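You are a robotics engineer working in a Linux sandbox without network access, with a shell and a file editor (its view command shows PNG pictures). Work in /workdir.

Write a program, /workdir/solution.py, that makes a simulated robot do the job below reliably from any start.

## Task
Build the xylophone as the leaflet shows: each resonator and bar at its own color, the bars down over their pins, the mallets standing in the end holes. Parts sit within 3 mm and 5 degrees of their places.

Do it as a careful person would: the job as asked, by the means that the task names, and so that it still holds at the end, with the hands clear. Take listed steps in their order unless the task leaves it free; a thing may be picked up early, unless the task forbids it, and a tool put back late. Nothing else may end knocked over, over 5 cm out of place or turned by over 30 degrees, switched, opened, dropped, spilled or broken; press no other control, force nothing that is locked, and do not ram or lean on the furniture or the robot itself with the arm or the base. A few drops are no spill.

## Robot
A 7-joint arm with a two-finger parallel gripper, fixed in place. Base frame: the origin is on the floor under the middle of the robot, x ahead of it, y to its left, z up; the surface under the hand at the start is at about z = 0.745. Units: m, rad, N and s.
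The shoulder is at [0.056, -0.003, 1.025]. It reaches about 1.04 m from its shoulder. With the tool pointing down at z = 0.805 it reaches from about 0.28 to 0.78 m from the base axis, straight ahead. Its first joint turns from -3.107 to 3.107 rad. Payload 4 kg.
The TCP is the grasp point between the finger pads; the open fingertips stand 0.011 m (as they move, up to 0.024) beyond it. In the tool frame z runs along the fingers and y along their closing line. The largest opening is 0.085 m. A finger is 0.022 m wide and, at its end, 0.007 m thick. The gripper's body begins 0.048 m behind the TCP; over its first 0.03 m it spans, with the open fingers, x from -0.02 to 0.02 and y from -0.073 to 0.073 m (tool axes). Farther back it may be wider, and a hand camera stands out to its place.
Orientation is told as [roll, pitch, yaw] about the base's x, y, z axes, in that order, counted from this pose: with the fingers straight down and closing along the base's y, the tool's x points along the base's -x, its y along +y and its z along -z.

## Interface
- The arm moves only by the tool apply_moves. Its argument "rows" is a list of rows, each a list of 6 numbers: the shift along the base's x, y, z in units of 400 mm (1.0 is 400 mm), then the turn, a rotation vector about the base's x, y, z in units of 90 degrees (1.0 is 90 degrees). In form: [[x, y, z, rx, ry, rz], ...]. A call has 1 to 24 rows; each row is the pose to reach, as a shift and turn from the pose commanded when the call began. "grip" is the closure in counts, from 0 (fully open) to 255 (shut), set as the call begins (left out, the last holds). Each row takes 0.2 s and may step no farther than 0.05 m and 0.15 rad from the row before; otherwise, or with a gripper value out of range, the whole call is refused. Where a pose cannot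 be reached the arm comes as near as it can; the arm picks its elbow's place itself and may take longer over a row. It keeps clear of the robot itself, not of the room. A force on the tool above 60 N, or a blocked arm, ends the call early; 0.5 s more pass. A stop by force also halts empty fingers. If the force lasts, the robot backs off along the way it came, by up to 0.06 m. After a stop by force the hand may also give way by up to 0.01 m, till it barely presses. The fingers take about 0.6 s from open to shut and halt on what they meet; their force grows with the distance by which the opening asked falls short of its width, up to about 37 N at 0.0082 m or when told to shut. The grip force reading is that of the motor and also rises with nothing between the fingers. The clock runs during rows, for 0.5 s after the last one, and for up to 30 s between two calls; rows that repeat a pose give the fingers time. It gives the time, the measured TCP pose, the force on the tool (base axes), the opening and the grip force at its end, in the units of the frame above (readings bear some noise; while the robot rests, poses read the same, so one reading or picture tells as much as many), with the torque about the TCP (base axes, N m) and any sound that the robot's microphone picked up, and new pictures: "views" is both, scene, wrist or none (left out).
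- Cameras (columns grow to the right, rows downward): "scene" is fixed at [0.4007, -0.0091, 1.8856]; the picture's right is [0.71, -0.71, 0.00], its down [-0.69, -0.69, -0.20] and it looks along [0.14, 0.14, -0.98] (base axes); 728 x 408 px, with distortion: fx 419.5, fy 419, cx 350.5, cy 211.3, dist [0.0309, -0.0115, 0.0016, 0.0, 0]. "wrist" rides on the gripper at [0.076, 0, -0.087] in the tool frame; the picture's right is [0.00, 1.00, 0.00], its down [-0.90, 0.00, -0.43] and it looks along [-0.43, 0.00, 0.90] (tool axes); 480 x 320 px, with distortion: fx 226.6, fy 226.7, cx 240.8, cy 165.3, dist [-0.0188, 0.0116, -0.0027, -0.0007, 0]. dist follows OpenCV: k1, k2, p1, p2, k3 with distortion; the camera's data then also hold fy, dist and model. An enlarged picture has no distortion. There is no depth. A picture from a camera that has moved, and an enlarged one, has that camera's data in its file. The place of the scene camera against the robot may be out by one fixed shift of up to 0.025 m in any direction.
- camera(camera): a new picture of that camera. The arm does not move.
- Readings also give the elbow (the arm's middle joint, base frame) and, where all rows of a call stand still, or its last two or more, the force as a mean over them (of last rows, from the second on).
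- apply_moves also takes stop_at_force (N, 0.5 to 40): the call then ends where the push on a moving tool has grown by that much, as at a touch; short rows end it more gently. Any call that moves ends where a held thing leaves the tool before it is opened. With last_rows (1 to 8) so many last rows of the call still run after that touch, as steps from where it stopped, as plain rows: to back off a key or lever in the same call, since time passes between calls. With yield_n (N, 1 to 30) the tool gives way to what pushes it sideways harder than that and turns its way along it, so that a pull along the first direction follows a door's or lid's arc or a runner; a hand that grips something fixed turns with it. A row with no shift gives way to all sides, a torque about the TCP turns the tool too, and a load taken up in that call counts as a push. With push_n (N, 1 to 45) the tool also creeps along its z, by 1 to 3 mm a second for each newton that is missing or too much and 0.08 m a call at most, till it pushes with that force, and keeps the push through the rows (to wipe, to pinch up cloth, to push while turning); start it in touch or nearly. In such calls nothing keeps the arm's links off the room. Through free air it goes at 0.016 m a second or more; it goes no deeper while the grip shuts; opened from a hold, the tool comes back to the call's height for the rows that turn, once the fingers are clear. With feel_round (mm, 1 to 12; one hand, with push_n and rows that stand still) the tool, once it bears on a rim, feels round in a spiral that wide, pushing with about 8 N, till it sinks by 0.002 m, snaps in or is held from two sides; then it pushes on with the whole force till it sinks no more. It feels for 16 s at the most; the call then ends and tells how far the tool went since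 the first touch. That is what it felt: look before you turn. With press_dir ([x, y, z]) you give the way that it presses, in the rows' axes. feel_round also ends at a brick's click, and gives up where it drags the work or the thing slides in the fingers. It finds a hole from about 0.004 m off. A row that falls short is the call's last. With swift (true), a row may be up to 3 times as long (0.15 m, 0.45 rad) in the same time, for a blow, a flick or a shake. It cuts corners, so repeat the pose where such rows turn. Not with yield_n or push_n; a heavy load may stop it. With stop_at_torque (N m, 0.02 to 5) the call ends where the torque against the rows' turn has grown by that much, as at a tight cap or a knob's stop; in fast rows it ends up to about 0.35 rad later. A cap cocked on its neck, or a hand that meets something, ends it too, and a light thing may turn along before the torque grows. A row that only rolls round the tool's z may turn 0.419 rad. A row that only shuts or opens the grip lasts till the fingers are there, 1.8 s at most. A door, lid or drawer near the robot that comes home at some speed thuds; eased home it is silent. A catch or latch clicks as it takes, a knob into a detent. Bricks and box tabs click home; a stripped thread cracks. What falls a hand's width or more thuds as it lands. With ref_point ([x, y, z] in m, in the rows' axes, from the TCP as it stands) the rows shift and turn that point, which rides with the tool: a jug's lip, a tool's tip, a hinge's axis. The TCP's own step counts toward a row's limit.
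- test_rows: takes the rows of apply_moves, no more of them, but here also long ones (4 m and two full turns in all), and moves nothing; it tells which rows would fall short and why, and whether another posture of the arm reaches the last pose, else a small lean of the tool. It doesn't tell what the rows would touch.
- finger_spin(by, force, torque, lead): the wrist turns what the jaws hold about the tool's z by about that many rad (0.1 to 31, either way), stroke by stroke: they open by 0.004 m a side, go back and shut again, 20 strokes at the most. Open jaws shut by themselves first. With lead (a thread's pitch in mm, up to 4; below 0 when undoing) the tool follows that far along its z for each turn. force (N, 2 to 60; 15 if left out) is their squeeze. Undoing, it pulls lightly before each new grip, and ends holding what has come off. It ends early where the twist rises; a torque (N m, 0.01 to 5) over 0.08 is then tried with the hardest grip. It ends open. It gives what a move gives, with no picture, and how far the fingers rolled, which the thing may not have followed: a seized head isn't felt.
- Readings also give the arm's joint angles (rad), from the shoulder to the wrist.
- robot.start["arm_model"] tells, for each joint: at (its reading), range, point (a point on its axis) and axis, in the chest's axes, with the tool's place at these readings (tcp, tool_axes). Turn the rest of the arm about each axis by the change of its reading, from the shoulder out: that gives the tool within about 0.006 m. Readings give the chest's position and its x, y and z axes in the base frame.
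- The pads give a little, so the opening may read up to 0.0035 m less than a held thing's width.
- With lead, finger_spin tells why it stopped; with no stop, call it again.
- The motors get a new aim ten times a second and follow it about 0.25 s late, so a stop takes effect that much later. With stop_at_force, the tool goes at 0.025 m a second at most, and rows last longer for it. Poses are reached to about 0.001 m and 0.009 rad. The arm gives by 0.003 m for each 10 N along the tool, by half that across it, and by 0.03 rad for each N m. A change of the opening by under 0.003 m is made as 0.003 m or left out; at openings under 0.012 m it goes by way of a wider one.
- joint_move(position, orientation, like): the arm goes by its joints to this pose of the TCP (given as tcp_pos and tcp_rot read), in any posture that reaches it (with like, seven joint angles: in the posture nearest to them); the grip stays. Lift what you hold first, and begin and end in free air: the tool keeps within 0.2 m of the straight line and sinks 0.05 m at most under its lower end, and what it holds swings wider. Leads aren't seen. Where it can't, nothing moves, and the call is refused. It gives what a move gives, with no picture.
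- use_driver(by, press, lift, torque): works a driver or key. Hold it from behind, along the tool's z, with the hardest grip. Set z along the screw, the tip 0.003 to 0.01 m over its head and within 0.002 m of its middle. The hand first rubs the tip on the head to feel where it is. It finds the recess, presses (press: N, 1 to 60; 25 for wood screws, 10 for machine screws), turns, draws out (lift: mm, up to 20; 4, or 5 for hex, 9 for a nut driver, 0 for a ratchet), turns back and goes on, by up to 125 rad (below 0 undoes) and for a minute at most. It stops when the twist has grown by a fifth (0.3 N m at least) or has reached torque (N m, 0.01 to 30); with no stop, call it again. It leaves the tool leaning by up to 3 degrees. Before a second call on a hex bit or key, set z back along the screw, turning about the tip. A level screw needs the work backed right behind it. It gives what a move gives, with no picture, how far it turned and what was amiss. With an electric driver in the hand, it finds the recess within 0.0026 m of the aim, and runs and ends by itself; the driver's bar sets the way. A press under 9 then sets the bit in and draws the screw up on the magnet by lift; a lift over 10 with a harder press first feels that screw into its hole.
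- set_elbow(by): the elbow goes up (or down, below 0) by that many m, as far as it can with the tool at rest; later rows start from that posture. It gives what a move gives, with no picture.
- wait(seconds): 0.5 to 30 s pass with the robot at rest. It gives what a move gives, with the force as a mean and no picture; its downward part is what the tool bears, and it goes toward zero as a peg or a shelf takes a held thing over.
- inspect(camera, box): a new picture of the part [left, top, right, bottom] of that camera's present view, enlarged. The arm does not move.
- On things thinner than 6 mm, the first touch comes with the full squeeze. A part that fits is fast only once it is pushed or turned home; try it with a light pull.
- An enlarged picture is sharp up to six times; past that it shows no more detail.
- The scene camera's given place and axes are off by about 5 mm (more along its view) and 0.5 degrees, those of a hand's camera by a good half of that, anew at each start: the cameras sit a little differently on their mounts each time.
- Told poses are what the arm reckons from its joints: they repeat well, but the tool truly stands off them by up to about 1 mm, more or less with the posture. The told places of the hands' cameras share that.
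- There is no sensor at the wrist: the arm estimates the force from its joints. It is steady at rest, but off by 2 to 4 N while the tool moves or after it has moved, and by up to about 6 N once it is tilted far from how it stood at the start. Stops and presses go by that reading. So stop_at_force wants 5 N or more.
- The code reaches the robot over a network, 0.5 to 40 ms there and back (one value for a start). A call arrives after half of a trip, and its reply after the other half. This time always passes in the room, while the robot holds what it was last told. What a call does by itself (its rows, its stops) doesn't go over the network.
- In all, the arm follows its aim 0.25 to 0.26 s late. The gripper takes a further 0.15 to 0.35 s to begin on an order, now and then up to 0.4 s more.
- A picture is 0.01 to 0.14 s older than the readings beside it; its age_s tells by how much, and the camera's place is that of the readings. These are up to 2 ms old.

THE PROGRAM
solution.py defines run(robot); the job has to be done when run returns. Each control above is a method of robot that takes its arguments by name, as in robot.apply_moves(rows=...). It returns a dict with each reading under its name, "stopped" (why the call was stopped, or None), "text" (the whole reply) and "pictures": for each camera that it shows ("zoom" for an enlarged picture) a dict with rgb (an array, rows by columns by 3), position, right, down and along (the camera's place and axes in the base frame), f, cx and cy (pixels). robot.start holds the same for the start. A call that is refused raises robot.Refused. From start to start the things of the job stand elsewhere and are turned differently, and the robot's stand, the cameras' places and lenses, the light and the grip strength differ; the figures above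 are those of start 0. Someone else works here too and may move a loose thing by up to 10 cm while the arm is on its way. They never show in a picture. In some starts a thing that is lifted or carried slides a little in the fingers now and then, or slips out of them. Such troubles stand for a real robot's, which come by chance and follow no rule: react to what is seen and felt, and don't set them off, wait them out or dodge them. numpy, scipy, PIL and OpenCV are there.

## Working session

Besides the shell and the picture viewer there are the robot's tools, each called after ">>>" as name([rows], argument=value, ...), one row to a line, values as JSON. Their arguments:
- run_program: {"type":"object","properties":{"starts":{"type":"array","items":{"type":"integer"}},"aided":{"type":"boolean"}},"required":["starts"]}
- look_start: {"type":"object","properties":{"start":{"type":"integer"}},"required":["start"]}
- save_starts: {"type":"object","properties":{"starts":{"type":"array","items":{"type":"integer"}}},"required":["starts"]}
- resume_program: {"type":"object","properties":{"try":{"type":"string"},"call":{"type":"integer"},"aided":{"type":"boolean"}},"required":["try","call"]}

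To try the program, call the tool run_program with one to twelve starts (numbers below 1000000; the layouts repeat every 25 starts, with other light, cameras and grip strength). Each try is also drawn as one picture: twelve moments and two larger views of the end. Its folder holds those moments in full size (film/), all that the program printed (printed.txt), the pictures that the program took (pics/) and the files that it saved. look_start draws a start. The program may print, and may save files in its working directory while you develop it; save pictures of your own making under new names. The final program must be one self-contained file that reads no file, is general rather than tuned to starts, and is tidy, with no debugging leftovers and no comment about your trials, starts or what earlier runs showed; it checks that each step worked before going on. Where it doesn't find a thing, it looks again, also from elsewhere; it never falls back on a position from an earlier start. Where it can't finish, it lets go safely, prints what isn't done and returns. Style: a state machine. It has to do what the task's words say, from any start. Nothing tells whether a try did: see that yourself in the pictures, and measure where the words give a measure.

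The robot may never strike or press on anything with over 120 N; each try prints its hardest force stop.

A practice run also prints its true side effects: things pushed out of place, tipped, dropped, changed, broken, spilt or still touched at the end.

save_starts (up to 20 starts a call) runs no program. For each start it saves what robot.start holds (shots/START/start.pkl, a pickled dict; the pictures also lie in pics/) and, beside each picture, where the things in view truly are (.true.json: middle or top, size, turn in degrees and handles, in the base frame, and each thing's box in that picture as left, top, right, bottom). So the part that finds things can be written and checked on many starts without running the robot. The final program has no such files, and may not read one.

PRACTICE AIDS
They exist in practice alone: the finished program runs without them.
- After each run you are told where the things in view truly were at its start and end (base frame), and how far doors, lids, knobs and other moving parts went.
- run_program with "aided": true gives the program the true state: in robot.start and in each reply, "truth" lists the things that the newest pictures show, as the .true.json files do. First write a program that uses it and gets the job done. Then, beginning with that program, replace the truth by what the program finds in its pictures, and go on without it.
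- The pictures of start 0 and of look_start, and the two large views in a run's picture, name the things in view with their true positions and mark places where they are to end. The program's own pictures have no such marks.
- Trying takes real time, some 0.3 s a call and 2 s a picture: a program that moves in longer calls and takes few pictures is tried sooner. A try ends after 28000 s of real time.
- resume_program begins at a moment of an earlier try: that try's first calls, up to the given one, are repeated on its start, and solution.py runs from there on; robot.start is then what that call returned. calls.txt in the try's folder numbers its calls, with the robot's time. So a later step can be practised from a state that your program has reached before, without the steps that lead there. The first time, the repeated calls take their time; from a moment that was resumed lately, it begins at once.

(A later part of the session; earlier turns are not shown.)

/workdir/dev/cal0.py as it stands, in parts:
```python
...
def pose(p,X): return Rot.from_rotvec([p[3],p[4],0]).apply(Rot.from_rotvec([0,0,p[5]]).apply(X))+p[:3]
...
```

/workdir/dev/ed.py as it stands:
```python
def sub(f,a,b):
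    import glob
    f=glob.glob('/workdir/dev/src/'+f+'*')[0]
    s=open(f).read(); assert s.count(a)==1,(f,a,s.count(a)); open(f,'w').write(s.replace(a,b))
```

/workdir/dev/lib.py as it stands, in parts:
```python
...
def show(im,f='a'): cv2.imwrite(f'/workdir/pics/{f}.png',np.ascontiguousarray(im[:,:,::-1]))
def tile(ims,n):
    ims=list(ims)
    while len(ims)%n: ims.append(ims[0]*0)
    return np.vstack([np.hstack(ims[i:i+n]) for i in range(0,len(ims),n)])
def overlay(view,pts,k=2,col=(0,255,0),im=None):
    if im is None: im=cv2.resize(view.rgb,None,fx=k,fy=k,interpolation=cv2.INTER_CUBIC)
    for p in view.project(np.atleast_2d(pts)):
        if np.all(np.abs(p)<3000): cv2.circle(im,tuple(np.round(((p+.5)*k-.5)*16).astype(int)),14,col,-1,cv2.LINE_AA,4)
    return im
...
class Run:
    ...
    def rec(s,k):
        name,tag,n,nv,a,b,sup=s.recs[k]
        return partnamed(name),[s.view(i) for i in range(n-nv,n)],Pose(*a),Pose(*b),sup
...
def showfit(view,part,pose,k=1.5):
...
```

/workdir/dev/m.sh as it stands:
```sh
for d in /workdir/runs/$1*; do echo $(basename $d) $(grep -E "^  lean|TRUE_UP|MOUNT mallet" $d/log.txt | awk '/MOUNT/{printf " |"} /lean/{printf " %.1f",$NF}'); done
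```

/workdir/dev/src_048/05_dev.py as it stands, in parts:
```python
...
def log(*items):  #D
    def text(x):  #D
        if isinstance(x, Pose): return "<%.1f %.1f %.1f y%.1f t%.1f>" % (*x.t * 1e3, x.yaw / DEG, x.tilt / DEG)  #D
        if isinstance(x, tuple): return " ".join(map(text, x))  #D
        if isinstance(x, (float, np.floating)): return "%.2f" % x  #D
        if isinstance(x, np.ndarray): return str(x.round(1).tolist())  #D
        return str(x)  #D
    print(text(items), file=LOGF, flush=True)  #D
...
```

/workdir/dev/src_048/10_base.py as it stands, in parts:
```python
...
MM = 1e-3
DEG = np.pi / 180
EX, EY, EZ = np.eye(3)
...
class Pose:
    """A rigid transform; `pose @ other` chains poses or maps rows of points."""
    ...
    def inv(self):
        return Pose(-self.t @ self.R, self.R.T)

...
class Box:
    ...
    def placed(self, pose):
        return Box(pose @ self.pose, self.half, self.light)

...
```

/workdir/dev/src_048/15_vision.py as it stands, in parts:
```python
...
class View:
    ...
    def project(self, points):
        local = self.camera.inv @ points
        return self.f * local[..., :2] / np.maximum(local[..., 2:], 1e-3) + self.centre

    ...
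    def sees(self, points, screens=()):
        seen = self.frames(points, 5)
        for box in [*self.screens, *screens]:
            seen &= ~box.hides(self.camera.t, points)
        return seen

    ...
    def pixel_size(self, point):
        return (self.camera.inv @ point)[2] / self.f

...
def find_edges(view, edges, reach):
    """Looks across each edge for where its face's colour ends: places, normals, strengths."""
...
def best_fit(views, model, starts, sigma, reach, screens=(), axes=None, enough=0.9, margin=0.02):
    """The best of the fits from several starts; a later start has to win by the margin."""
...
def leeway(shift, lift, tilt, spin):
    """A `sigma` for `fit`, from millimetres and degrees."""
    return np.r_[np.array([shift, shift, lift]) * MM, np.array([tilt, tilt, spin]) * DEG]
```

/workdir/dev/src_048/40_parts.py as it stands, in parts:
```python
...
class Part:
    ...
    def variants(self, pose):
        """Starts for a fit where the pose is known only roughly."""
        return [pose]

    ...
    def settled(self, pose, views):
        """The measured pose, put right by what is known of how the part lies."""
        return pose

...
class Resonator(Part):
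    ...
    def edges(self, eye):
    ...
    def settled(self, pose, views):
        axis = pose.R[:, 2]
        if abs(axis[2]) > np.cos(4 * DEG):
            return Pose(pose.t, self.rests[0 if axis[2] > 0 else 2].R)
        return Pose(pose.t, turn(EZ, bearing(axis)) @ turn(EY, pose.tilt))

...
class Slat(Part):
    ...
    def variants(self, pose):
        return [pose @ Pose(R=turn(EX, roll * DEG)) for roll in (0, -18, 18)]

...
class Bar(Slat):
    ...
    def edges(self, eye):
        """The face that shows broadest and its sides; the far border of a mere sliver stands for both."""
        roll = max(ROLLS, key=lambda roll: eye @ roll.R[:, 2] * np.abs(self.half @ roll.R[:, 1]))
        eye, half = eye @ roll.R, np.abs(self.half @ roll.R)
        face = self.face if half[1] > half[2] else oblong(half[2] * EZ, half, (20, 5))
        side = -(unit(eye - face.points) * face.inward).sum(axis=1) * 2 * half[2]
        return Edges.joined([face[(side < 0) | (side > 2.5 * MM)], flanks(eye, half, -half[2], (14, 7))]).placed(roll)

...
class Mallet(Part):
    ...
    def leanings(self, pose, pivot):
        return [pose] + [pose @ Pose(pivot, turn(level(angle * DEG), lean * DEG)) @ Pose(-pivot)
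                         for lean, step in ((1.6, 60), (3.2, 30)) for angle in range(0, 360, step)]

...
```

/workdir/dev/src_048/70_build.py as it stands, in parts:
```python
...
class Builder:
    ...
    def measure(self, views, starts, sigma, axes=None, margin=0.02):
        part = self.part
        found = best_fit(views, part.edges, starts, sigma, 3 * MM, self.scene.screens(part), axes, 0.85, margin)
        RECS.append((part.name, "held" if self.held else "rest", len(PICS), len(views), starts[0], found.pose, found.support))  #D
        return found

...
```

>>> run_program(starts=[218,221,222,223,204,207,210,211,213,214,217,219])

```text
start 218: the program ran to its end; ended at 709 s after 411 calls; force stops 0; side effects: none; picture: runs/048_start218/film.png
truly, at the start (base frame, m): xylophone frame middle [0.556, -0.107, 0.793], turned -84.0 degrees; red resonator middle [0.486, -0.413, 0.795], turned -90.0 degrees; red xylophone bar middle [0.484, 0.239, 0.761], turned 0.0 degrees; orange resonator middle [0.428, -0.357, 0.791], turned -90.0 degrees; orange xylophone bar middle [0.61, 0.231, 0.761], turned 0.0 degrees; yellow resonator middle [0.544, -0.413, 0.787], turned -90.0 degrees; yellow xylophone bar middle [0.355, 0.149, 0.761], turned -1.0 degrees; green resonator middle [0.331, -0.284, 0.759], turned -9.0 degrees; green xylophone bar middle [0.568, 0.239, 0.761], turned 0.0 degrees; teal resonator middle [0.428, -0.413, 0.781], turned -90.0 degrees; teal xylophone bar middle [0.442, 0.231, 0.761], turned 0.0 degrees; blue resonator middle [0.544, -0.357, 0.778], turned -90.0 degrees; blue xylophone bar middle [0.652, 0.239, 0.761], turned 0.0 degrees; purple resonator middle [0.37, -0.413, 0.776], turned -90.0 degrees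; purple xylophone bar middle [0.526, 0.231, 0.761], turned 0.0 degrees; pink resonator middle [0.486, -0.357, 0.774], turned -90.0 degrees
truly, at the end (base frame, m): xylophone frame middle [0.556, -0.107, 0.793], turned -84.0 degrees; red resonator middle [0.542, 0.033, 0.801], turned -39.0 degrees; red xylophone bar middle [0.542, 0.032, 0.853], turned -84.0 degrees; orange resonator middle [0.546, -0.007, 0.805], turned -99.0 degrees; orange xylophone bar middle [0.546, -0.007, 0.853], turned -84.0 degrees; yellow resonator middle [0.55, -0.047, 0.809], turned -99.0 degrees; yellow xylophone bar middle [0.55, -0.047, 0.853], turned -84.0 degrees; green resonator middle [0.554, -0.087, 0.811], turned -121.0 degrees; green xylophone bar middle [0.555, -0.087, 0.853], turned -84.0 degrees; teal resonator middle [0.557, -0.126, 0.815], turned -98.0 degrees; teal xylophone bar middle [0.558, -0.127, 0.853], turned -84.0 degrees; blue resonator middle [0.563, -0.167, 0.818], turned -47.0 degrees; blue xylophone bar middle [0.563, -0.166, 0.853], turned -84.0 degrees; purple resonator middle [0.566, -0.206, 0.82], turned -85.0 degrees; purple xylophone bar middle [0.566, -0.206, 0.853], turned -84.0 degrees; pink resonator middle [0.57, -0.247, 0.821], turned -129.0 degrees
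The xylophone is built.

start 221: the program ran to its end; ended at 706 s after 396 calls; force stops 0; side effects: none; picture: runs/048_start221/film.png
truly, at the start (base frame, m): xylophone frame middle [0.553, -0.108, 0.793], turned -95.0 degrees; red resonator middle [0.486, -0.413, 0.795], turned -90.0 degrees; red xylophone bar middle [0.474, 0.258, 0.761], turned -3.0 degrees; orange resonator middle [0.427, -0.311, 0.781], turned -44.0 degrees; orange xylophone bar middle [0.6, 0.243, 0.761], turned -3.0 degrees; yellow resonator middle [0.544, -0.413, 0.787], turned -90.0 degrees; yellow xylophone bar middle [0.348, 0.256, 0.761], turned -3.0 degrees; green resonator middle [0.37, -0.357, 0.785], turned -90.0 degrees; green xylophone bar middle [0.558, 0.253, 0.761], turned -3.0 degrees; teal resonator middle [0.428, -0.413, 0.781], turned -90.0 degrees; teal xylophone bar middle [0.432, 0.252, 0.761], turned -3.0 degrees; blue resonator middle [0.544, -0.357, 0.778], turned -90.0 degrees; blue xylophone bar middle [0.671, 0.194, 0.759], turned 161.0 degrees; purple resonator middle [0.37, -0.413, 0.776], turned -90.0 degrees; purple xylophone bar middle [0.516, 0.247, 0.761], turned -3.0 degrees; pink resonator middle [0.486, -0.357, 0.774], turned -90.0 degrees
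truly, at the end (base frame, m): xylophone frame middle [0.553, -0.108, 0.793], turned -95.0 degrees; red resonator middle [0.566, 0.032, 0.801], turned -32.0 degrees; red xylophone bar middle [0.566, 0.032, 0.853], turned -96.0 degrees; orange resonator middle [0.563, -0.007, 0.805], turned 55.0 degrees; orange xylophone bar middle [0.562, -0.008, 0.853], turned -96.0 degrees; yellow resonator middle [0.558, -0.048, 0.809], turned 16.0 degrees; yellow xylophone bar middle [0.558, -0.048, 0.853], turned -96.0 degrees; green resonator middle [0.555, -0.089, 0.811], turned -109.0 degrees; green xylophone bar middle [0.555, -0.088, 0.853], turned -95.0 degrees; teal resonator middle [0.551, -0.128, 0.815], turned -101.0 degrees; teal xylophone bar middle [0.552, -0.127, 0.853], turned -96.0 degrees; blue resonator middle [0.547, -0.168, 0.818], turned 151.0 degrees; blue xylophone bar middle [0.547, -0.167, 0.853], turned -95.0 degrees; purple resonator middle [0.543, -0.207, 0.82], turned -96.0 degrees; purple xylophone bar middle [0.544, -0.208, 0.853], turned -96.0 degrees; pink resonator middle [0.54, -0.247, 0.821], turned -109.0 degrees
The xylophone is built.

start 222: the program ran to its end; ended at 723 s after 405 calls; force stops 0; side effects: none; picture: runs/048_start222/film.png
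truly, at the start (base frame, m): xylophone frame middle [0.629, -0.095, 0.793], turned -93.0 degrees; red resonator middle [0.536, -0.413, 0.795], turned -90.0 degrees; red xylophone bar middle [0.524, 0.25, 0.761], turned 1.0 degrees; orange resonator middle [0.478, -0.357, 0.791], turned -90.0 degrees; orange xylophone bar middle [0.651, 0.244, 0.761], turned 1.0 degrees; yellow resonator middle [0.594, -0.413, 0.787], turned -90.0 degrees; yellow xylophone bar middle [0.396, 0.177, 0.761], turned -178.0 degrees; green resonator middle [0.42, -0.357, 0.785], turned -90.0 degrees; green xylophone bar middle [0.608, 0.251, 0.761], turned 1.0 degrees; teal resonator middle [0.478, -0.413, 0.781], turned -90.0 degrees; teal xylophone bar middle [0.483, 0.241, 0.761], turned 1.0 degrees; blue resonator middle [0.594, -0.357, 0.778], turned -90.0 degrees; blue xylophone bar middle [0.692, 0.253, 0.761], turned 1.0 degrees; purple resonator middle [0.42, -0.413, 0.776], turned -90.0 degrees; purple xylophone bar middle [0.567, 0.242, 0.761], turned 1.0 degrees; pink resonator middle [0.536, -0.357, 0.774], turned -90.0 degrees
truly, at the end (base frame, m): xylophone frame middle [0.629, -0.095, 0.793], turned -93.0 degrees; red xylophone bar middle [0.638, 0.045, 0.853], turned -94.0 degrees; orange xylophone bar middle [0.636, 0.005, 0.853], turned -94.0 degrees; yellow resonator middle [0.633, -0.034, 0.809], turned 12.0 degrees; yellow xylophone bar middle [0.633, -0.035, 0.853], turned -93.0 degrees; green resonator middle [0.631, -0.075, 0.811], turned -108.0 degrees; green xylophone bar middle [0.631, -0.075, 0.853], turned -94.0 degrees; teal resonator middle [0.629, -0.115, 0.815], turned -107.0 degrees; teal xylophone bar middle [0.628, -0.115, 0.853], turned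 -94.0 degrees; blue resonator middle [0.626, -0.155, 0.818], turned 162.0 degrees; blue xylophone bar middle [0.626, -0.155, 0.853], turned -94.0 degrees; purple resonator middle [0.624, -0.195, 0.82], turned -107.0 degrees; purple xylophone bar middle [0.624, -0.196, 0.853], turned -94.0 degrees; pink resonator middle [0.621, -0.234, 0.821], turned -124.0 degrees; pink xylophone bar middle [0.621, -0.234, 0.853], turned -94.0 degrees; pin rail middle [0.587, -0.092, 0.848], turned -93.0 degrees
The xylophone is built.

start 223: the program ran to its end; ended at 638 s after 384 calls; force stops 0; side effects: none; picture: runs/048_start223/film.png
truly, at the start (base frame, m): xylophone frame middle [0.654, -0.032, 0.793], turned -83.0 degrees; red resonator middle [0.536, -0.363, 0.795], turned -90.0 degrees; red xylophone bar middle [0.528, 0.31, 0.761], turned -3.0 degrees; orange resonator middle [0.478, -0.307, 0.791], turned -90.0 degrees; orange xylophone bar middle [0.653, 0.296, 0.761], turned -3.0 degrees; yellow resonator middle [0.594, -0.363, 0.787], turned -90.0 degrees; yellow xylophone bar middle [0.402, 0.308, 0.761], turned -3.0 degrees; green resonator middle [0.42, -0.307, 0.785], turned -90.0 degrees; green xylophone bar middle [0.612, 0.306, 0.761], turned -3.0 degrees; teal resonator middle [0.478, -0.363, 0.781], turned -90.0 degrees; teal xylophone bar middle [0.486, 0.304, 0.761], turned -3.0 degrees; blue resonator middle [0.594, -0.307, 0.778], turned -90.0 degrees; blue xylophone bar middle [0.696, 0.302, 0.761], turned -3.0 degrees; purple resonator middle [0.42, -0.363, 0.776], turned -90.0 degrees; purple xylophone bar middle [0.57, 0.3, 0.761], turned -3.0 degrees; pink resonator middle [0.513, -0.256, 0.764], turned -35.0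 degrees
truly, at the end (base frame, m): xylophone frame middle [0.654, -0.032, 0.793], turned -83.0 degrees; red resonator middle [0.636, 0.107, 0.801], turned -53.0 degrees; red xylophone bar middle [0.637, 0.106, 0.853], turned -83.0 degrees; orange xylophone bar middle [0.64, 0.066, 0.853], turned -83.0 degrees; yellow resonator middle [0.647, 0.028, 0.809], turned -97.0 degrees; yellow xylophone bar middle [0.646, 0.026, 0.853], turned -83.0 degrees; green resonator middle [0.651, -0.013, 0.811], turned -98.0 degrees; green xylophone bar middle [0.652, -0.013, 0.853], turned -83.0 degrees; teal resonator middle [0.657, -0.052, 0.815], turned -98.0 degrees; teal xylophone bar middle [0.657, -0.053, 0.853], turned -83.0 degrees; blue resonator middle [0.661, -0.091, 0.818], turned 8.0 degrees; blue xylophone bar middle [0.663, -0.092, 0.853], turned -83.0 degrees; purple resonator middle [0.667, -0.132, 0.82], turned -97.0 degrees; purple xylophone bar middle [0.668, -0.132, 0.853], turned -83.0 degrees; pink resonator middle [0.672, -0.17, 0.821], turned -52.0 degrees; pink xylophone bar middle [0.672, -0.171, 0.853], turned -83.0 degrees
The xylophone is built.

start 204: the program ran to its end; ended at 813 s after 454 calls; force stops 0; side effects: none; picture: runs/048_start204/film.png
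truly, at the start (base frame, m): xylophone frame middle [0.546, -0.04, 0.793], turned -93.0 degrees; red resonator middle [0.489, -0.366, 0.795], turned -92.0 degrees; red xylophone bar middle [0.496, 0.307, 0.761], turned 3.0 degrees; orange resonator middle [0.399, -0.254, 0.781], turned -122.0 degrees; orange xylophone bar middle [0.622, 0.305, 0.761], turned 3.0 degrees; yellow resonator middle [0.547, -0.368, 0.787], turned -92.0 degrees; yellow xylophone bar middle [0.36, 0.208, 0.761], turned -6.0 degrees; green resonator middle [0.375, -0.307, 0.785], turned -92.0 degrees; green xylophone bar middle [0.579, 0.311, 0.761], turned 3.0 degrees; teal resonator middle [0.431, -0.365, 0.781], turned -92.0 degrees; teal xylophone bar middle [0.454, 0.296, 0.761], turned 3.0 degrees; blue resonator middle [0.549, -0.312, 0.778], turned -92.0 degrees; blue xylophone bar middle [0.663, 0.315, 0.761], turned 3.0 degrees; purple resonator middle [0.373, -0.363, 0.776], turned -92.0 degrees; purple xylophone bar middle [0.538, 0.301, 0.761], turned 3.0 degrees; pink resonator middle [0.491, -0.31, 0.774], turned -92.0 degrees
truly, at the end (base frame, m): xylophone frame middle [0.546, -0.04, 0.793], turned -93.0 degrees; red resonator middle [0.553, 0.1, 0.801], turned -35.0 degrees; red xylophone bar middle [0.553, 0.099, 0.853], turned -93.0 degrees; orange resonator middle [0.551, 0.06, 0.805], turned -35.0 degrees; orange xylophone bar middle [0.552, 0.06, 0.853], turned -93.0 degrees; yellow resonator middle [0.549, 0.02, 0.809], turned 11.0 degrees; yellow xylophone bar middle [0.549, 0.019, 0.853], turned -93.0 degrees; green resonator middle [0.547, -0.02, 0.811], turned 11.0 degrees; green xylophone bar middle [0.548, -0.02, 0.853], turned -94.0 degrees; teal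 resonator middle [0.545, -0.06, 0.815], turned -109.0 degrees; teal xylophone bar middle [0.546, -0.06, 0.853], turned -94.0 degrees; blue resonator middle [0.543, -0.1, 0.818], turned 160.0 degrees; blue xylophone bar middle [0.543, -0.1, 0.853], turned -93.0 degrees; purple resonator middle [0.541, -0.14, 0.82], turned -110.0 degrees; purple xylophone bar middle [0.541, -0.14, 0.853], turned -93.0 degrees; pink resonator middle [0.539, -0.18, 0.821], turned -125.0 degrees
The xylophone is built.

start 207: the program ran to its end; ended at 702 s after 418 calls; force stops 0; side effects: none; picture: runs/048_start207/film.png
truly, at the start (base frame, m): xylophone frame middle [0.604, -0.002, 0.793], turned -82.0 degrees; red resonator middle [0.536, -0.313, 0.795], turned -90.0 degrees; red xylophone bar middle [0.527, 0.343, 0.761], turned -4.0 degrees; orange resonator middle [0.472, -0.206, 0.781], turned -16.0 degrees; orange xylophone bar middle [0.653, 0.327, 0.761], turned -4.0 degrees; yellow resonator middle [0.637, -0.311, 0.787], turned 2.0 degrees; yellow xylophone bar middle [0.401, 0.343, 0.761], turned -4.0 degrees; green resonator middle [0.42, -0.257, 0.785], turned -90.0 degrees; green xylophone bar middle [0.611, 0.338, 0.761], turned -4.0 degrees; teal resonator middle [0.478, -0.313, 0.781], turned -90.0 degrees; teal xylophone bar middle [0.485, 0.338, 0.761], turned -4.0 degrees; blue resonator middle [0.594, -0.257, 0.778], turned -90.0 degrees; blue xylophone bar middle [0.695, 0.333, 0.761], turned -4.0 degrees; purple resonator middle [0.42, -0.313, 0.776], turned -90.0 degrees; purple xylophone bar middle [0.569, 0.333, 0.761], turned -4.0 degrees; pink resonator middle [0.536, -0.257, 0.774], turned -90.0 degrees
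truly, at the end (base frame, m): xylophone frame middle [0.604, -0.002, 0.793], turned -82.0 degrees; red xylophone bar middle [0.585, 0.136, 0.853], turned -82.0 degrees; orange xylophone bar middle [0.59, 0.097, 0.853], turned -82.0 degrees; yellow resonator middle [0.596, 0.057, 0.809], turned 129.0 degrees; yellow xylophone bar middle [0.596, 0.057, 0.853], turned -82.0 degrees; green resonator middle [0.602, 0.017, 0.811], turned -112.0 degrees; green xylophone bar middle [0.601, 0.017, 0.853], turned -82.0 degrees; teal resonator middle [0.607, -0.022, 0.815], turned -127.0 degrees; teal xylophone bar middle [0.608, -0.022, 0.853], turned -82.0 degrees; blue resonator middle [0.613, -0.061, 0.818], turned 158.0 degrees; blue xylophone bar middle [0.613, -0.061, 0.853], turned -82.0 degrees; purple resonator middle [0.619, -0.102, 0.82], turned -97.0 degrees; purple xylophone bar middle [0.62, -0.101, 0.853], turned -82.0 degrees; pink resonator middle [0.624, -0.141, 0.821], turned -127.0 degrees; pink xylophone bar middle [0.625, -0.141, 0.853], turned -82.0 degrees; pin rail middle [0.646, 0.004, 0.848], turned -82.0 degrees
The xylophone is built.

start 210: the program ran to its end; ended at 696 s after 402 calls; force stops 0; side effects: none; picture: runs/048_start210/film.png
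truly, at the start (base frame, m): xylophone frame middle [0.625, -0.1, 0.793], turned -90.0 degrees; red resonator middle [0.537, -0.419, 0.795], turned -87.0 degrees; red xylophone bar middle [0.534, 0.239, 0.761], turned 0.0 degrees; orange resonator middle [0.476, -0.366, 0.791], turned -87.0 degrees; orange xylophone bar middle [0.66, 0.231, 0.761], turned 0.0 degrees; yellow resonator middle [0.638, -0.425, 0.787], turned -179.0 degrees; yellow xylophone bar middle [0.408, 0.231, 0.761], turned 0.0 degrees; green resonator middle [0.418, -0.37, 0.785], turned -87.0 degrees; green xylophone bar middle [0.618, 0.239, 0.761], turned 0.0 degrees; teal resonator middle [0.479, -0.422, 0.781], turned -87.0 degrees; teal xylophone bar middle [0.492, 0.231, 0.761], turned 0.0 degrees; blue resonator middle [0.592, -0.36, 0.778], turned -87.0 degrees; blue xylophone bar middle [0.715, 0.18, 0.761], turned -14.0 degrees; purple resonator middle [0.421, -0.426, 0.776], turned -87.0 degrees; purple xylophone bar middle [0.576, 0.231, 0.761], turned 0.0 degrees; pink resonator middle [0.534, -0.363, 0.774], turned -87.0 degrees
truly, at the end (base frame, m): xylophone frame middle [0.625, -0.1, 0.793], turned -90.0 degrees; red xylophone bar middle [0.626, 0.039, 0.853], turned -90.0 degrees; orange resonator middle [0.625, -0.001, 0.805], turned 18.0 degrees; orange xylophone bar middle [0.625, 0.0, 0.853], turned -89.0 degrees; yellow resonator middle [0.626, -0.04, 0.809], turned -89.0 degrees; yellow xylophone bar middle [0.625, -0.041, 0.853], turned -90.0 degrees; green resonator middle [0.625, -0.081, 0.811], turned -102.0 degrees; green xylophone bar middle [0.624, -0.08, 0.853], turned -90.0 degrees; teal resonator middle [0.625, -0.12, 0.815], turned -101.0 degrees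; teal xylophone bar middle [0.626, -0.121, 0.853], turned -90.0 degrees; blue resonator middle [0.625, -0.161, 0.818], turned -25.0 degrees; blue xylophone bar middle [0.626, -0.16, 0.853], turned -90.0 degrees; purple resonator middle [0.625, -0.2, 0.82], turned -102.0 degrees; purple xylophone bar middle [0.626, -0.2, 0.853], turned -90.0 degrees; pink resonator middle [0.625, -0.24, 0.821], turned -147.0 degrees; pink xylophone bar middle [0.626, -0.24, 0.853], turned -89.0 degrees
The xylophone is built.

start 211: the program ran to its end; ended at 664 s after 389 calls; force stops 0; side effects: none; picture: runs/048_start211/film.png
truly, at the start (base frame, m): xylophone frame middle [0.595, -0.052, 0.793], turned -90.0 degrees; red resonator middle [0.487, -0.37, 0.795], turned -90.0 degrees; red xylophone bar middle [0.483, 0.295, 0.761], turned -3.0 degrees; orange resonator middle [0.466, -0.259, 0.781], turned 34.0 degrees; orange xylophone bar middle [0.608, 0.281, 0.761], turned -3.0 degrees; yellow resonator middle [0.545, -0.369, 0.787], turned -90.0 degrees; yellow xylophone bar middle [0.357, 0.294, 0.761], turned -3.0 degrees; green resonator middle [0.37, -0.314, 0.785], turned -90.0 degrees; green xylophone bar middle [0.567, 0.291, 0.761], turned -3.0 degrees; teal resonator middle [0.429, -0.37, 0.781], turned -90.0 degrees; teal xylophone bar middle [0.441, 0.29, 0.761], turned -3.0 degrees; blue resonator middle [0.544, -0.313, 0.778], turned -90.0 degrees; blue xylophone bar middle [0.651, 0.286, 0.761], turned -3.0 degrees; purple resonator middle [0.371, -0.37, 0.776], turned -90.0 degrees; purple xylophone bar middle [0.524, 0.285, 0.761], turned -3.0 degrees; pink resonator middle [0.486, -0.314, 0.774], turned -90.0 degrees
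truly, at the end (base frame, m): xylophone frame middle [0.595, -0.052, 0.793], turned -90.0 degrees; red xylophone bar middle [0.595, 0.088, 0.853], turned -90.0 degrees; orange xylophone bar middle [0.595, 0.048, 0.853], turned -90.0 degrees; yellow resonator middle [0.595, 0.008, 0.809], turned 16.0 degrees; yellow xylophone bar middle [0.596, 0.007, 0.853], turned -90.0 degrees; green resonator middle [0.596, -0.032, 0.811], turned -104.0 degrees; green xylophone bar middle [0.596, -0.032, 0.853], turned -90.0 degrees; teal resonator middle [0.596, -0.072, 0.815], turned -104.0 degrees; teal xylophone bar middle [0.596, -0.072, 0.853], turned -90.0 degrees; blue resonator middle [0.596, -0.112, 0.818], turned 165.0 degrees; blue xylophone bar middle [0.596, -0.112, 0.853], turned -90.0 degrees; purple resonator middle [0.596, -0.152, 0.82], turned -104.0 degrees; purple xylophone bar middle [0.597, -0.152, 0.853], turned -90.0 degrees; pink resonator middle [0.597, -0.192, 0.821], turned 0.0 degrees; pink xylophone bar middle [0.597, -0.192, 0.853], turned -90.0 degrees; pin rail middle [0.554, -0.052, 0.848], turned -90.0 degrees
The xylophone is built.

start 213: the program ran to its end; ended at 734 s after 427 calls; force stops 0; side effects: none; picture: runs/048_start213/film.png
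truly, at the start (base frame, m): xylophone frame middle [0.55, -0.036, 0.793], turned -106.0 degrees; red resonator middle [0.486, -0.366, 0.795], turned -95.0 degrees; red xylophone bar middle [0.488, 0.31, 0.761], turned -2.0 degrees; orange resonator middle [0.433, -0.306, 0.791], turned -95.0 degrees; orange xylophone bar middle [0.614, 0.299, 0.761], turned -2.0 degrees; yellow resonator middle [0.543, -0.371, 0.787], turned -95.0 degrees; yellow xylophone bar middle [0.331, 0.326, 0.757], turned -3.0 degrees; green resonator middle [0.375, -0.301, 0.785], turned -95.0 degrees; green xylophone bar middle [0.572, 0.308, 0.761], turned -2.0 degrees; teal resonator middle [0.428, -0.361, 0.781], turned -95.0 degrees; teal xylophone bar middle [0.446, 0.303, 0.761], turned -2.0 degrees; blue resonator middle [0.548, -0.316, 0.778], turned -95.0 degrees; blue xylophone bar middle [0.656, 0.306, 0.761], turned -2.0 degrees; purple resonator middle [0.37, -0.356, 0.776], turned -95.0 degrees; purple xylophone bar middle [0.53, 0.301, 0.761], turned -2.0 degrees; pink resonator middle [0.491, -0.311, 0.774], turned -95.0 degrees
truly, at the end (base frame, m): xylophone frame middle [0.55, -0.036, 0.793], turned -106.0 degrees; red resonator middle [0.587, 0.099, 0.801], turned -26.0 degrees; red xylophone bar middle [0.588, 0.099, 0.853], turned -106.0 degrees; orange resonator middle [0.578, 0.061, 0.805], turned -5.0 degrees; orange xylophone bar middle [0.577, 0.06, 0.853], turned -106.0 degrees; yellow resonator middle [0.566, 0.023, 0.809], turned 9.0 degrees; yellow xylophone bar middle [0.567, 0.023, 0.853], turned -106.0 degrees; green resonator middle [0.556, -0.016, 0.811], turned -6.0 degrees; green xylophone bar middle [0.556, -0.016, 0.853], turned -106.0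 degrees; teal resonator middle [0.545, -0.055, 0.815], turned -6.0 degrees; teal xylophone bar middle [0.544, -0.054, 0.853], turned -106.0 degrees; blue resonator middle [0.534, -0.094, 0.818], turned -97.0 degrees; blue xylophone bar middle [0.535, -0.093, 0.853], turned -106.0 degrees; purple resonator middle [0.523, -0.132, 0.82], turned -125.0 degrees; purple xylophone bar middle [0.525, -0.132, 0.853], turned -105.0 degrees; pink resonator middle [0.512, -0.171, 0.821], turned -141.0 degrees
The xylophone is built.

start 214: the program ran to its end; ended at 816 s after 477 calls; force stops 0; side effects: none; picture: runs/048_start214/film.png
truly, at the start (base frame, m): xylophone frame middle [0.575, -0.1, 0.793], turned -90.0 degrees; red resonator middle [0.486, -0.413, 0.795], turned -90.0 degrees; red xylophone bar middle [0.484, 0.239, 0.761], turned 0.0 degrees; orange resonator middle [0.428, -0.357, 0.791], turned -90.0 degrees; orange xylophone bar middle [0.61, 0.231, 0.761], turned 0.0 degrees; yellow resonator middle [0.544, -0.413, 0.787], turned -90.0 degrees; yellow xylophone bar middle [0.358, 0.231, 0.761], turned 0.0 degrees; green resonator middle [0.37, -0.357, 0.785], turned -90.0 degrees; green xylophone bar middle [0.568, 0.239, 0.761], turned 0.0 degrees; teal resonator middle [0.428, -0.413, 0.781], turned -90.0 degrees; teal xylophone bar middle [0.442, 0.231, 0.761], turned 0.0 degrees; blue resonator middle [0.544, -0.357, 0.778], turned -90.0 degrees; blue xylophone bar middle [0.665, 0.18, 0.761], turned 175.0 degrees; purple resonator middle [0.37, -0.413, 0.776], turned -90.0 degrees; purple xylophone bar middle [0.526, 0.231, 0.761], turned 0.0 degrees; pink resonator middle [0.47, -0.305, 0.764], turned 6.0 degrees
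truly, at the end (base frame, m): xylophone frame middle [0.575, -0.1, 0.793], turned -90.0 degrees; red resonator middle [0.575, 0.039, 0.801], turned -45.0 degrees; red xylophone bar middle [0.575, 0.039, 0.853], turned -90.0 degrees; orange xylophone bar middle [0.575, -0.001, 0.853], turned -90.0 degrees; yellow resonator middle [0.575, -0.041, 0.809], turned -105.0 degrees; yellow xylophone bar middle [0.575, -0.04, 0.853], turned -91.0 degrees; green resonator middle [0.576, -0.081, 0.811], turned -105.0 degrees; green xylophone bar middle [0.575, -0.08, 0.853], turned -91.0 degrees; teal resonator middle [0.575, -0.121, 0.815], turned -105.0 degrees; teal xylophone bar middle [0.576, -0.12, 0.853], turned -90.0 degrees; blue resonator middle [0.575, -0.161, 0.818], turned 165.0 degrees; blue xylophone bar middle [0.575, -0.16, 0.853], turned -90.0 degrees; purple resonator middle [0.575, -0.2, 0.82], turned -90.0 degrees; purple xylophone bar middle [0.576, -0.2, 0.853], turned -90.0 degrees; pink resonator middle [0.575, -0.241, 0.821], turned -84.0 degrees; pink xylophone bar middle [0.575, -0.24, 0.853], turned -90.0 degrees
The xylophone is built.

start 217: the program ran to its end; ended at 684 s after 394 calls; force stops 0; side effects: none; picture: runs/048_start217/film.png
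truly, at the start (base frame, m): xylophone frame middle [0.566, -0.058, 0.793], turned -96.0 degrees; red resonator middle [0.486, -0.372, 0.795], turned -87.0 degrees; red xylophone bar middle [0.479, 0.292, 0.761], turned -2.0 degrees; orange resonator middle [0.432, -0.264, 0.781], turned 66.0 degrees; orange xylophone bar middle [0.605, 0.279, 0.761], turned -2.0 degrees; yellow resonator middle [0.585, -0.365, 0.787], turned 7.0 degrees; yellow xylophone bar middle [0.325, 0.234, 0.76], turned 6.0 degrees; green resonator middle [0.367, -0.322, 0.785], turned -87.0 degrees; green xylophone bar middle [0.563, 0.289, 0.761], turned -2.0 degrees; teal resonator middle [0.428, -0.375, 0.781], turned -87.0 degrees; teal xylophone bar middle [0.437, 0.286, 0.761], turned -2.0 degrees; blue resonator middle [0.541, -0.313, 0.778], turned -87.0 degrees; blue xylophone bar middle [0.647, 0.286, 0.761], turned -2.0 degrees; purple resonator middle [0.37, -0.378, 0.776], turned -87.0 degrees; purple xylophone bar middle [0.521, 0.283, 0.761], turned -2.0 degrees; pink resonator middle [0.483, -0.316, 0.774], turned -87.0 degrees
truly, at the end (base frame, m): xylophone frame middle [0.566, -0.058, 0.793], turned -96.0 degrees; red resonator middle [0.58, 0.081, 0.801], turned -25.0 degrees; red xylophone bar middle [0.58, 0.081, 0.853], turned -96.0 degrees; orange xylophone bar middle [0.576, 0.042, 0.853], turned -96.0 degrees; yellow resonator middle [0.572, 0.002, 0.809], turned -134.0 degrees; yellow xylophone bar middle [0.572, 0.002, 0.853], turned -96.0 degrees; green resonator middle [0.568, -0.038, 0.811], turned 13.0 degrees; green xylophone bar middle [0.568, -0.037, 0.853], turned -96.0 degrees; teal resonator middle [0.564, -0.078, 0.815], turned -100.0 degrees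; teal xylophone bar middle [0.564, -0.077, 0.853], turned -96.0 degrees; blue resonator middle [0.56, -0.117, 0.818], turned -30.0 degrees; blue xylophone bar middle [0.561, -0.117, 0.853], turned -95.0 degrees; purple resonator middle [0.556, -0.157, 0.82], turned -107.0 degrees; purple xylophone bar middle [0.557, -0.157, 0.853], turned -96.0 degrees; pink resonator middle [0.552, -0.197, 0.821], turned -130.0 degrees; pink xylophone bar middle [0.553, -0.196, 0.853], turned -95.0 degrees
The xylophone is built.

start 219: the program ran to its end; ended at 677 s after 388 calls; force stops 0; side effects: none; picture: runs/048_start219/film.png
truly, at the start (base frame, m): xylophone frame middle [0.582, -0.058, 0.793], turned -89.0 degrees; red resonator middle [0.486, -0.363, 0.795], turned -90.0 degrees; red xylophone bar middle [0.483, 0.279, 0.761], turned 0.0 degrees; orange resonator middle [0.428, -0.307, 0.791], turned -90.0 degrees; orange xylophone bar middle [0.609, 0.271, 0.761], turned 0.0 degrees; yellow resonator middle [0.544, -0.363, 0.787], turned -90.0 degrees; yellow xylophone bar middle [0.357, 0.271, 0.761], turned 0.0 degrees; green resonator middle [0.37, -0.307, 0.785], turned -90.0 degrees; green xylophone bar middle [0.567, 0.279, 0.761], turned 0.0 degrees; teal resonator middle [0.428, -0.363, 0.781], turned -90.0 degrees; teal xylophone bar middle [0.441, 0.271, 0.761], turned 0.0 degrees; blue resonator middle [0.544, -0.307, 0.778], turned -90.0 degrees; blue xylophone bar middle [0.651, 0.279, 0.761], turned 0.0 degrees; purple resonator middle [0.37, -0.363, 0.776], turned -90.0 degrees; purple xylophone bar middle [0.525, 0.271, 0.761], turned 0.0 degrees; pink resonator middle [0.475, -0.254, 0.764], turned 154.0 degrees
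truly, at the end (base frame, m): xylophone frame middle [0.582, -0.058, 0.793], turned -89.0 degrees; red xylophone bar middle [0.58, 0.082, 0.853], turned -90.0 degrees; orange xylophone bar middle [0.58, 0.041, 0.853], turned -89.0 degrees; yellow resonator middle [0.582, 0.002, 0.809], turned -104.0 degrees; yellow xylophone bar middle [0.582, 0.001, 0.853], turned -90.0 degrees; green resonator middle [0.583, -0.038, 0.811], turned -104.0 degrees; green xylophone bar middle [0.582, -0.039, 0.853], turned -90.0 degrees; teal resonator middle [0.582, -0.078, 0.815], turned -104.0 degrees; teal xylophone bar middle [0.583, -0.078, 0.853], turned -90.0 degrees; blue resonator middle [0.584, -0.119, 0.818], turned 165.0 degrees; blue xylophone bar middle [0.584, -0.118, 0.853], turned -89.0 degrees; purple resonator middle [0.584, -0.159, 0.82], turned -104.0 degrees; purple xylophone bar middle [0.584, -0.158, 0.853], turned -90.0 degrees; pink resonator middle [0.585, -0.198, 0.821], turned -130.0 degrees; pink xylophone bar middle [0.585, -0.199, 0.853], turned -90.0 degrees; pin rail middle [0.54, -0.059, 0.848], turned -89.0 degrees
The xylophone is built.
```

```bash
cd /workdir/dev && python3 q.py 048 | grep -v "low:\|  search" | cut -c1-140; bash m.sh 048; grep -l Traceback /workdir/runs/048*/log.txt; cat /workdir/runs/048*/log.txt | awk '$1=="held"||$1=="aside"||$1=="frame"||$1=="check"{if(!($1 in m)||$2<m[$1])m[$1]=$2} $1=="above"{if($3<0.6)c++} END{for(k in m)print k,m[k]; print "above<0.6",c}'
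```

```text
== 048_start204 The xylophone is built.
== 048_start207 The xylophone is built.
   #301 PICK blue bar | SETBACK blue bar the fingers did not close on the part
== 048_start210 The xylophone is built.
   #126 MOUN blue reso | stop force [-3.7, -0.8, 1.4] [0.6, 0.4, 0.6] 
   #178 MOUN pin rail | stop force [-0.5, 0.1, 2.9] [0.2, -0.2, 1.6] 
== 048_start211 The xylophone is built.
   #185 LOCA pin rail | doubt mallet 0.30 53 <-9.3 4.6 -0.5 y0.0 t2.8>
== 048_start213 The xylophone is built.
   #41 PICK red reso | stop topped in row 5: the held thing left the tool; the commanded pose i [-0.8, 0.2, -1.0] [0.3, 0.2, -18.8] 
   #41 PICK red reso | SETBACK red resonator the arm was stopped on its way
   #90 CHEC oran reso | check 0.89 54 <2.4 -0.4 1.8 y0.0 t0.1>
== 048_start214 The xylophone is built.
== 048_start217 The xylophone is built.
   #178 MOUN pin rail | held 0.88 71 [-0.2, -0.1, 3.1] [-0.3, 2.8, 0.1]
== 048_start218 The xylophone is built.
   193s #93 SET_ gree reso
== 048_start219 The xylophone is built.
   #184 LOCA pin rail | doubt mallet 0.36 48 <0.2 0.2 -0.1 y0.0 t0.2>
== 048_start221 The xylophone is built.
== 048_start222 The xylophone is built.
   #273 LOCA teal bar | doubt pink bar 0.40 85 <-0.1 -0.6 -0.4 y0.5 t0.8>
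   #361 APPR mall | SETBACK mallet the part is not where it was
== 048_start223 The xylophone is built.
048_start204 | 7.6 6.9 8.7 2.4 | 6.3 9.0 7.6 6.0 9.3 7.7 10.3 6.4 8.7 3.8
048_start207 | 1.7 | 6.4 1.6
048_start210 | 5.7 1.8 | 5.5 7.5 0.9
048_start211 | 3.5 | 7.1 3.8
048_start213 | 5.7 3.5 | 4.3 8.4 1.6
048_start214 | 6.2 6.8 6.8 6.4 7.2 5.0 5.9 7.2 5.8 6.9 4.1 | 7.1 7.9 5.6 7.2 4.8 10.3 7.5 2.8
048_start217 | 2.2 | 0.2
048_start218 | 3.2 | 10.2 3.6
048_start219 | 7.2 2.8 | 3.0
048_start221 | 7.5 3.4 | 3.7
048_start222 | 3.5 | 1.8
048_start223 | 3.5 | 1.5
check 0.74
aside 0.60
frame 0.59
held 0.76
above<0.6 11
```

```bash
cd /workdir/runs && for d in 046* 048*; do awk -v d=$d '$2 ~ /^#/ {st=$2" "$4" "$5} $1=="above"{if($3<0.62&&$3>0.2)print d,st,$2,$3,$4}' $d/log.txt; done | cut -c10- | head -30; grep -B8 -A12 "SETBACK" 048_start222/log.txt | cut -c1-140;  grep -B3 -A6 "SETBACK" 048_start207/log.txt | cut -c1-140
```

```text
203 #333 blue bar 0.94 0.57 68
203 #348 purple bar 0.90 0.50 68
203 #364 pink bar 0.93 0.50 68
206 #346 pink bar 0.94 0.57 68
208 #337 blue bar 0.93 0.57 68
208 #353 purple bar 0.95 0.57 68
209 #314 pink bar 1.00 0.57 68
212 #322 blue bar 0.84 0.57 68
215 #135 purple resonator 0.69 0.61 66
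215 #319 pink bar 0.90 0.57 68
215 #371 mallet  0.72 0.55 66
216 #439 blue bar 0.93 0.57 68
204 #275 teal bar 0.99 0.57 68
204 #323 pink bar 0.99 0.57 68
210 #325 pink bar 0.95 0.57 68
211 #323 pink bar 0.99 0.57 68
213 #173 pink resonator 0.68 0.59 66
217 #336 pink bar 0.95 0.57 68
219 #320 pink bar 0.93 0.57 68
221 #317 purple bar 0.92 0.57 68
221 #333 pink bar 0.92 0.57 68
222 #325 pink bar 0.97 0.57 68
222 #361 mallet  0.54 0.38 76
636 #359 TRUE_UP mallet
  lean [-0.2, 3.5, -0.0] 3.49
636 #359 CHOOSE mallet
636 #359 LOCATE mallet
  aside 0.87 74 <-0.6 -0.7 -1.2 y0.0 t3.4>
639 #361 APPROACH mallet
  plan 5.90 <5.6 0.0 12.5 y0.0 t156.0> seat tool <675.0 -407.6 997.0 y90.1 t153.8> 90.04
  above 0.54 0.38 76 <0.6 0.3 -0.0 y-0.0 t0.1> <675.3 -413.3 934.6 y-0.0 t2.3>
SETBACK mallet the part is not where it was 
644 #363 RECOVER mallet
648 #366 REVIEW mallet
  frame 0.92 54 <0.2 0.1 -0.1 y-0.1 t0.0>
  frame 0.92 60 <-0.3 0.1 0.1 y0.1 t0.0>
654 #370 SEARCH mallet
  search mallet 0.67 180 0.67 <675.4 -413.7 933.9 y0.1 t1.5>
663 #376 CHOOSE mallet
663 #376 LOCATE mallet
  aside 0.96 74 <1.5 -0.5 -1.4 y0.1 t3.9>
  aside 0.68 150 <-0.0 0.5 0.8 y0.0 t0.1>
670 #380 APPROACH mallet
  plan 5.92 <5.6 0.0 12.5 y0.0 t156.0> seat tool <673.7 -407.6 997.2 y89.3 t155.8> 89.68
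  above 0.87 0.97 65 <-0.0 -0.1 -0.0 y-0.0 t0.1> <695.1 332.8 761.5 y86.3 t0.1>
520 #301 PICK blue bar
  gripped 17.30 0.10 [0.3, 0.2, -0.2] [0.5, 1.2, 1.0]
SETBACK blue bar the fingers did not close on the part 
524 #303 RECOVER blue bar
529 #307 REVIEW blue bar
  elbow -0.58 [0.2, 1.1, -0.5, 0.7, 0.3, 1.2, 1.0] [0.3, -0.2, -0.1]
  frame 0.93 82 <0.1 -0.2 0.3 y-0.0 t0.0>
  frame 0.99 189 <-0.4 0.2 -0.2 y0.0 t0.0>
536 #312 SEARCH blue bar
```

```bash
cd /workdir/dev && Q=1 python3 - <<'EOF'
from lib import *
ims=[]
for run,name in (('046_start203','pink bar'),('046_start203','purple bar'),('048_start219','pink bar')):
    R=Run(run)
    k=[k for k,r in enumerate(R.recs) if r[0]==name and r[1]=='rest' and r[3]==1 and .45<r[6]<.6][0]
    part,views,a,b,sup=R.rec(k); v=views[-1]
    e=part.edges(b.inv@v.camera.t); e=e[v.sees(b@e.points)]; w=e.placed(b)
    px=v.pixel_size(b.t); at,n,st=find_edges(v,w,max(2e-3/px,2)); miss=((v.project(w.points)-at)*n).sum(1)*px/MM
    cw=np.abs(e.inward[:,0])>.7
    print(run,name,round(sup,2),'px',round(px/MM,2),'z',round(b.t[2]*1e3,1),'eye',((b.inv@v.camera.t)/MM).round())
    print('  x',(e.points[cw,0]/MM).round().astype(int).tolist()); print('  miss',miss[cw].round(1).tolist()); print('  st',st[cw].round(1).tolist())
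    ims.append(cv2.resize(overlay(v,w.points,k=1),(480,320)))
show(tile(ims,3))
EOF
```

```text
046_start203 pink bar 0.5 px 0.47 z 761.6 eye [ 76.  -0. 160.]
  x [-64, -64, -64, -64, -64, -64, -64, -46, -39, -39, -46, 39, 46, 46, 39]
  miss [1.1, 1.1, 1.1, 1.1, 1.2, 1.2, 1.1, -1.5, 1.0, 1.0, -1.5, -0.5, 0.1, 0.0, -0.6]
  st [1.0, 1.0, 1.0, 1.0, 1.0, 1.0, 1.0, 1.0, 1.0, 1.0, 1.0, 1.0, 1.0, 1.0, 1.0]
046_start203 purple bar 0.5 px 0.48 z 761.5 eye [ 76.  -1. 159.]
  x [-66, -66, -66, -66, -66, -66, -66, -46, -39, -39, -46, 39, 46, 46, 39]
  miss [0.8, 0.8, 0.8, 0.8, 0.9, 0.8, 0.8, -1.6, 0.9, 0.9, -1.5, -0.5, 0.2, 0.1, -0.5]
  st [1.0, 1.0, 1.0, 1.0, 1.0, 1.0, 1.0, 1.0, 1.0, 1.0, 1.0, 1.0, 1.0, 1.0, 1.0]
048_start219 pink bar 0.57 px 0.47 z 761.5 eye [ 75.   1. 161.]
  x [-64, -64, -64, -64, -64, -64, -64, -46, -39, -39, -46, 39, 46, 46, 39]
  miss [0.7, 0.7, 0.7, 0.7, 0.8, 0.8, 0.8, -0.9, 0.9, 0.9, -0.9, 0.1, 0.1, 0.0, 0.0]
  st [1.0, 1.0, 1.0, 1.0, 1.0, 1.0, 1.0, 1.0, 1.0, 1.0, 1.0, 1.0, 1.0, 1.0, 1.0]
```

View /workdir/pics/a.png

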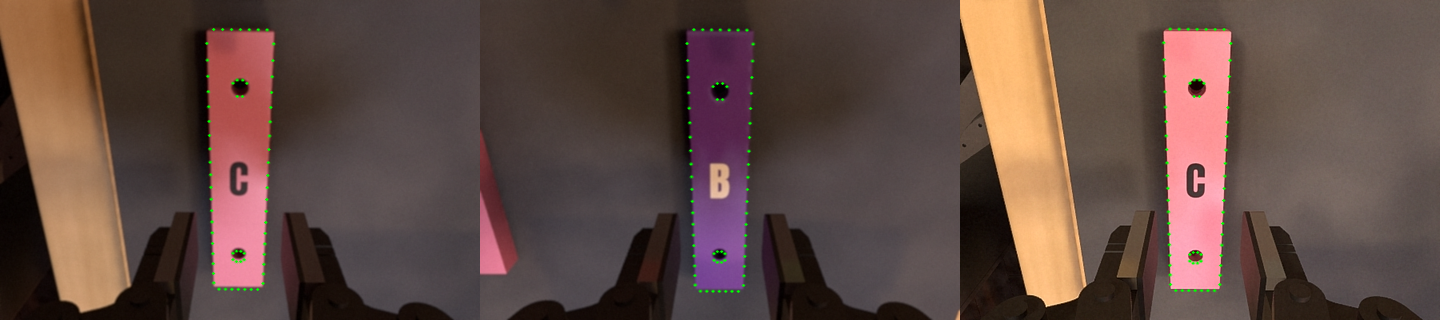

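```bash
cd /workdir/dev && grep -A3 "#380 APPROACH" /workdir/runs/048_start222/log.txt | tail -2; Q=1 python3 - <<'EOF'
from lib import *
ims=[]
for run in ('048_start222','046_start215'):
    R=Run(run)
    ks=[k for k,r in enumerate(R.recs) if r[0]=='mallet' and r[1]=='rest' and r[3]==1 and R.recs[k-1][3]>1 and R.recs[k-1][2]==r[2]]
    for k in ks:
        part,views,a,b,sup=R.rec(k); v=views[-1]
        f=best_fit([v],part.edges,[Pose(*R.recs[k-1][5])],leeway(2,2,1,1),3*MM)
        print(run,k,round(R.recs[k-1][6],2),round(sup,2),'free',round(f.support,2))
        if sup<.7: ims.append(cv2.resize(showfit(v,part,b,1),(480,320)))
show(tile(ims,len(ims)))
EOF
```

```text
  above 0.71 0.71 76 <0.3 -0.3 -0.3 y-0.0 t0.1> <675.6 -413.5 934.4 y0.0 t1.5>
679 #382 PICK mallet
048_start222 122 0.78 0.78 free 0.78
048_start222 128 0.54 0.38 free 0.49
048_start222 132 0.71 0.71 free 0.78
046_start215 121 0.79 0.8 free 0.8
046_start215 129 0.72 0.55 free 0.55
```

View /workdir/pics/a.png

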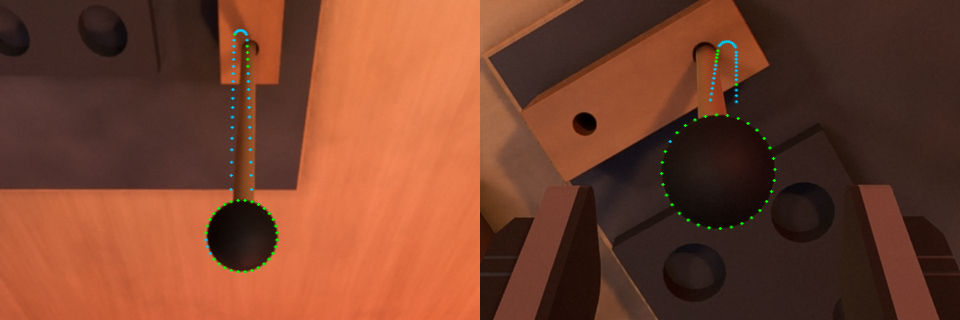

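```bash
cd /workdir/dev && Q=1 python3 - <<'EOF'
from ed import sub
sub('40', "        return self.leanings(pose, 0 * EZ) if pose.tilt < 10 * DEG else [pose]", "        return [pose] + self.leanings(Pose(pose.t), 0 * EZ) * bool(pose.tilt < 10 * DEG)")
sub('70', '''            log("  above", found''', '''            if latest.support < 0.45:
                latest = self.measure([above], [found.pose], leeway(2, 2, 1, 1))
            log("  above", found''')
EOF
Q=1 python3 - <<'EOF'
from lib import *
old=[];new=[]
for d in sorted(glob.glob('/workdir/runs/04[68]_*')):
    R=Run(os.path.basename(d))
    ks=[k for k,r in enumerate(R.recs) if r[0]=='mallet' and r[1]=='rest' and r[3]==1 and R.recs[k-1][3]>1 and R.recs[k-1][2]==r[2]]
    for k in ks:
        part,views,a,b,sup=R.rec(k-1)
        f=best_fit(views,part.edges,part.variants(a),part.leeway(a),3*MM,(),None,.85,.02)
        l=best_fit(views[-1:],part.edges,[part.settled(f.pose,[])],leeway(1.5,.3,.3,.5),3*MM)
        old.append(R.recs[k][6]); new.append(l.support)
print(np.sort(old)[:8],np.sort(new)[:8],len(old))
for run,name in (('046_start203','pink bar'),('046_start203','purple bar')):
    R=Run(run); k=[k for k,r in enumerate(R.recs) if r[0]==name and r[1]=='rest' and r[3]==1 and .45<r[6]<.6][0]
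    part,views,a,b,sup=R.rec(k); f=best_fit(views,part.edges,[Pose(*R.recs[k-1][5])],leeway(2,2,1,1),3*MM); print(sup,f.support,((b.inv@f.pose).t/MM).round(1))
EOF
```

```text
[0.38 0.55 0.71 0.71 0.72 0.73 0.73 0.73] [0.48 0.55 0.65 0.71 0.71 0.73 0.73 0.73] 49
0.5 0.85294116 [ 0.7 -0.1  0.1]
0.5 0.94285715 [-0.  -0.1 -0.9]
```

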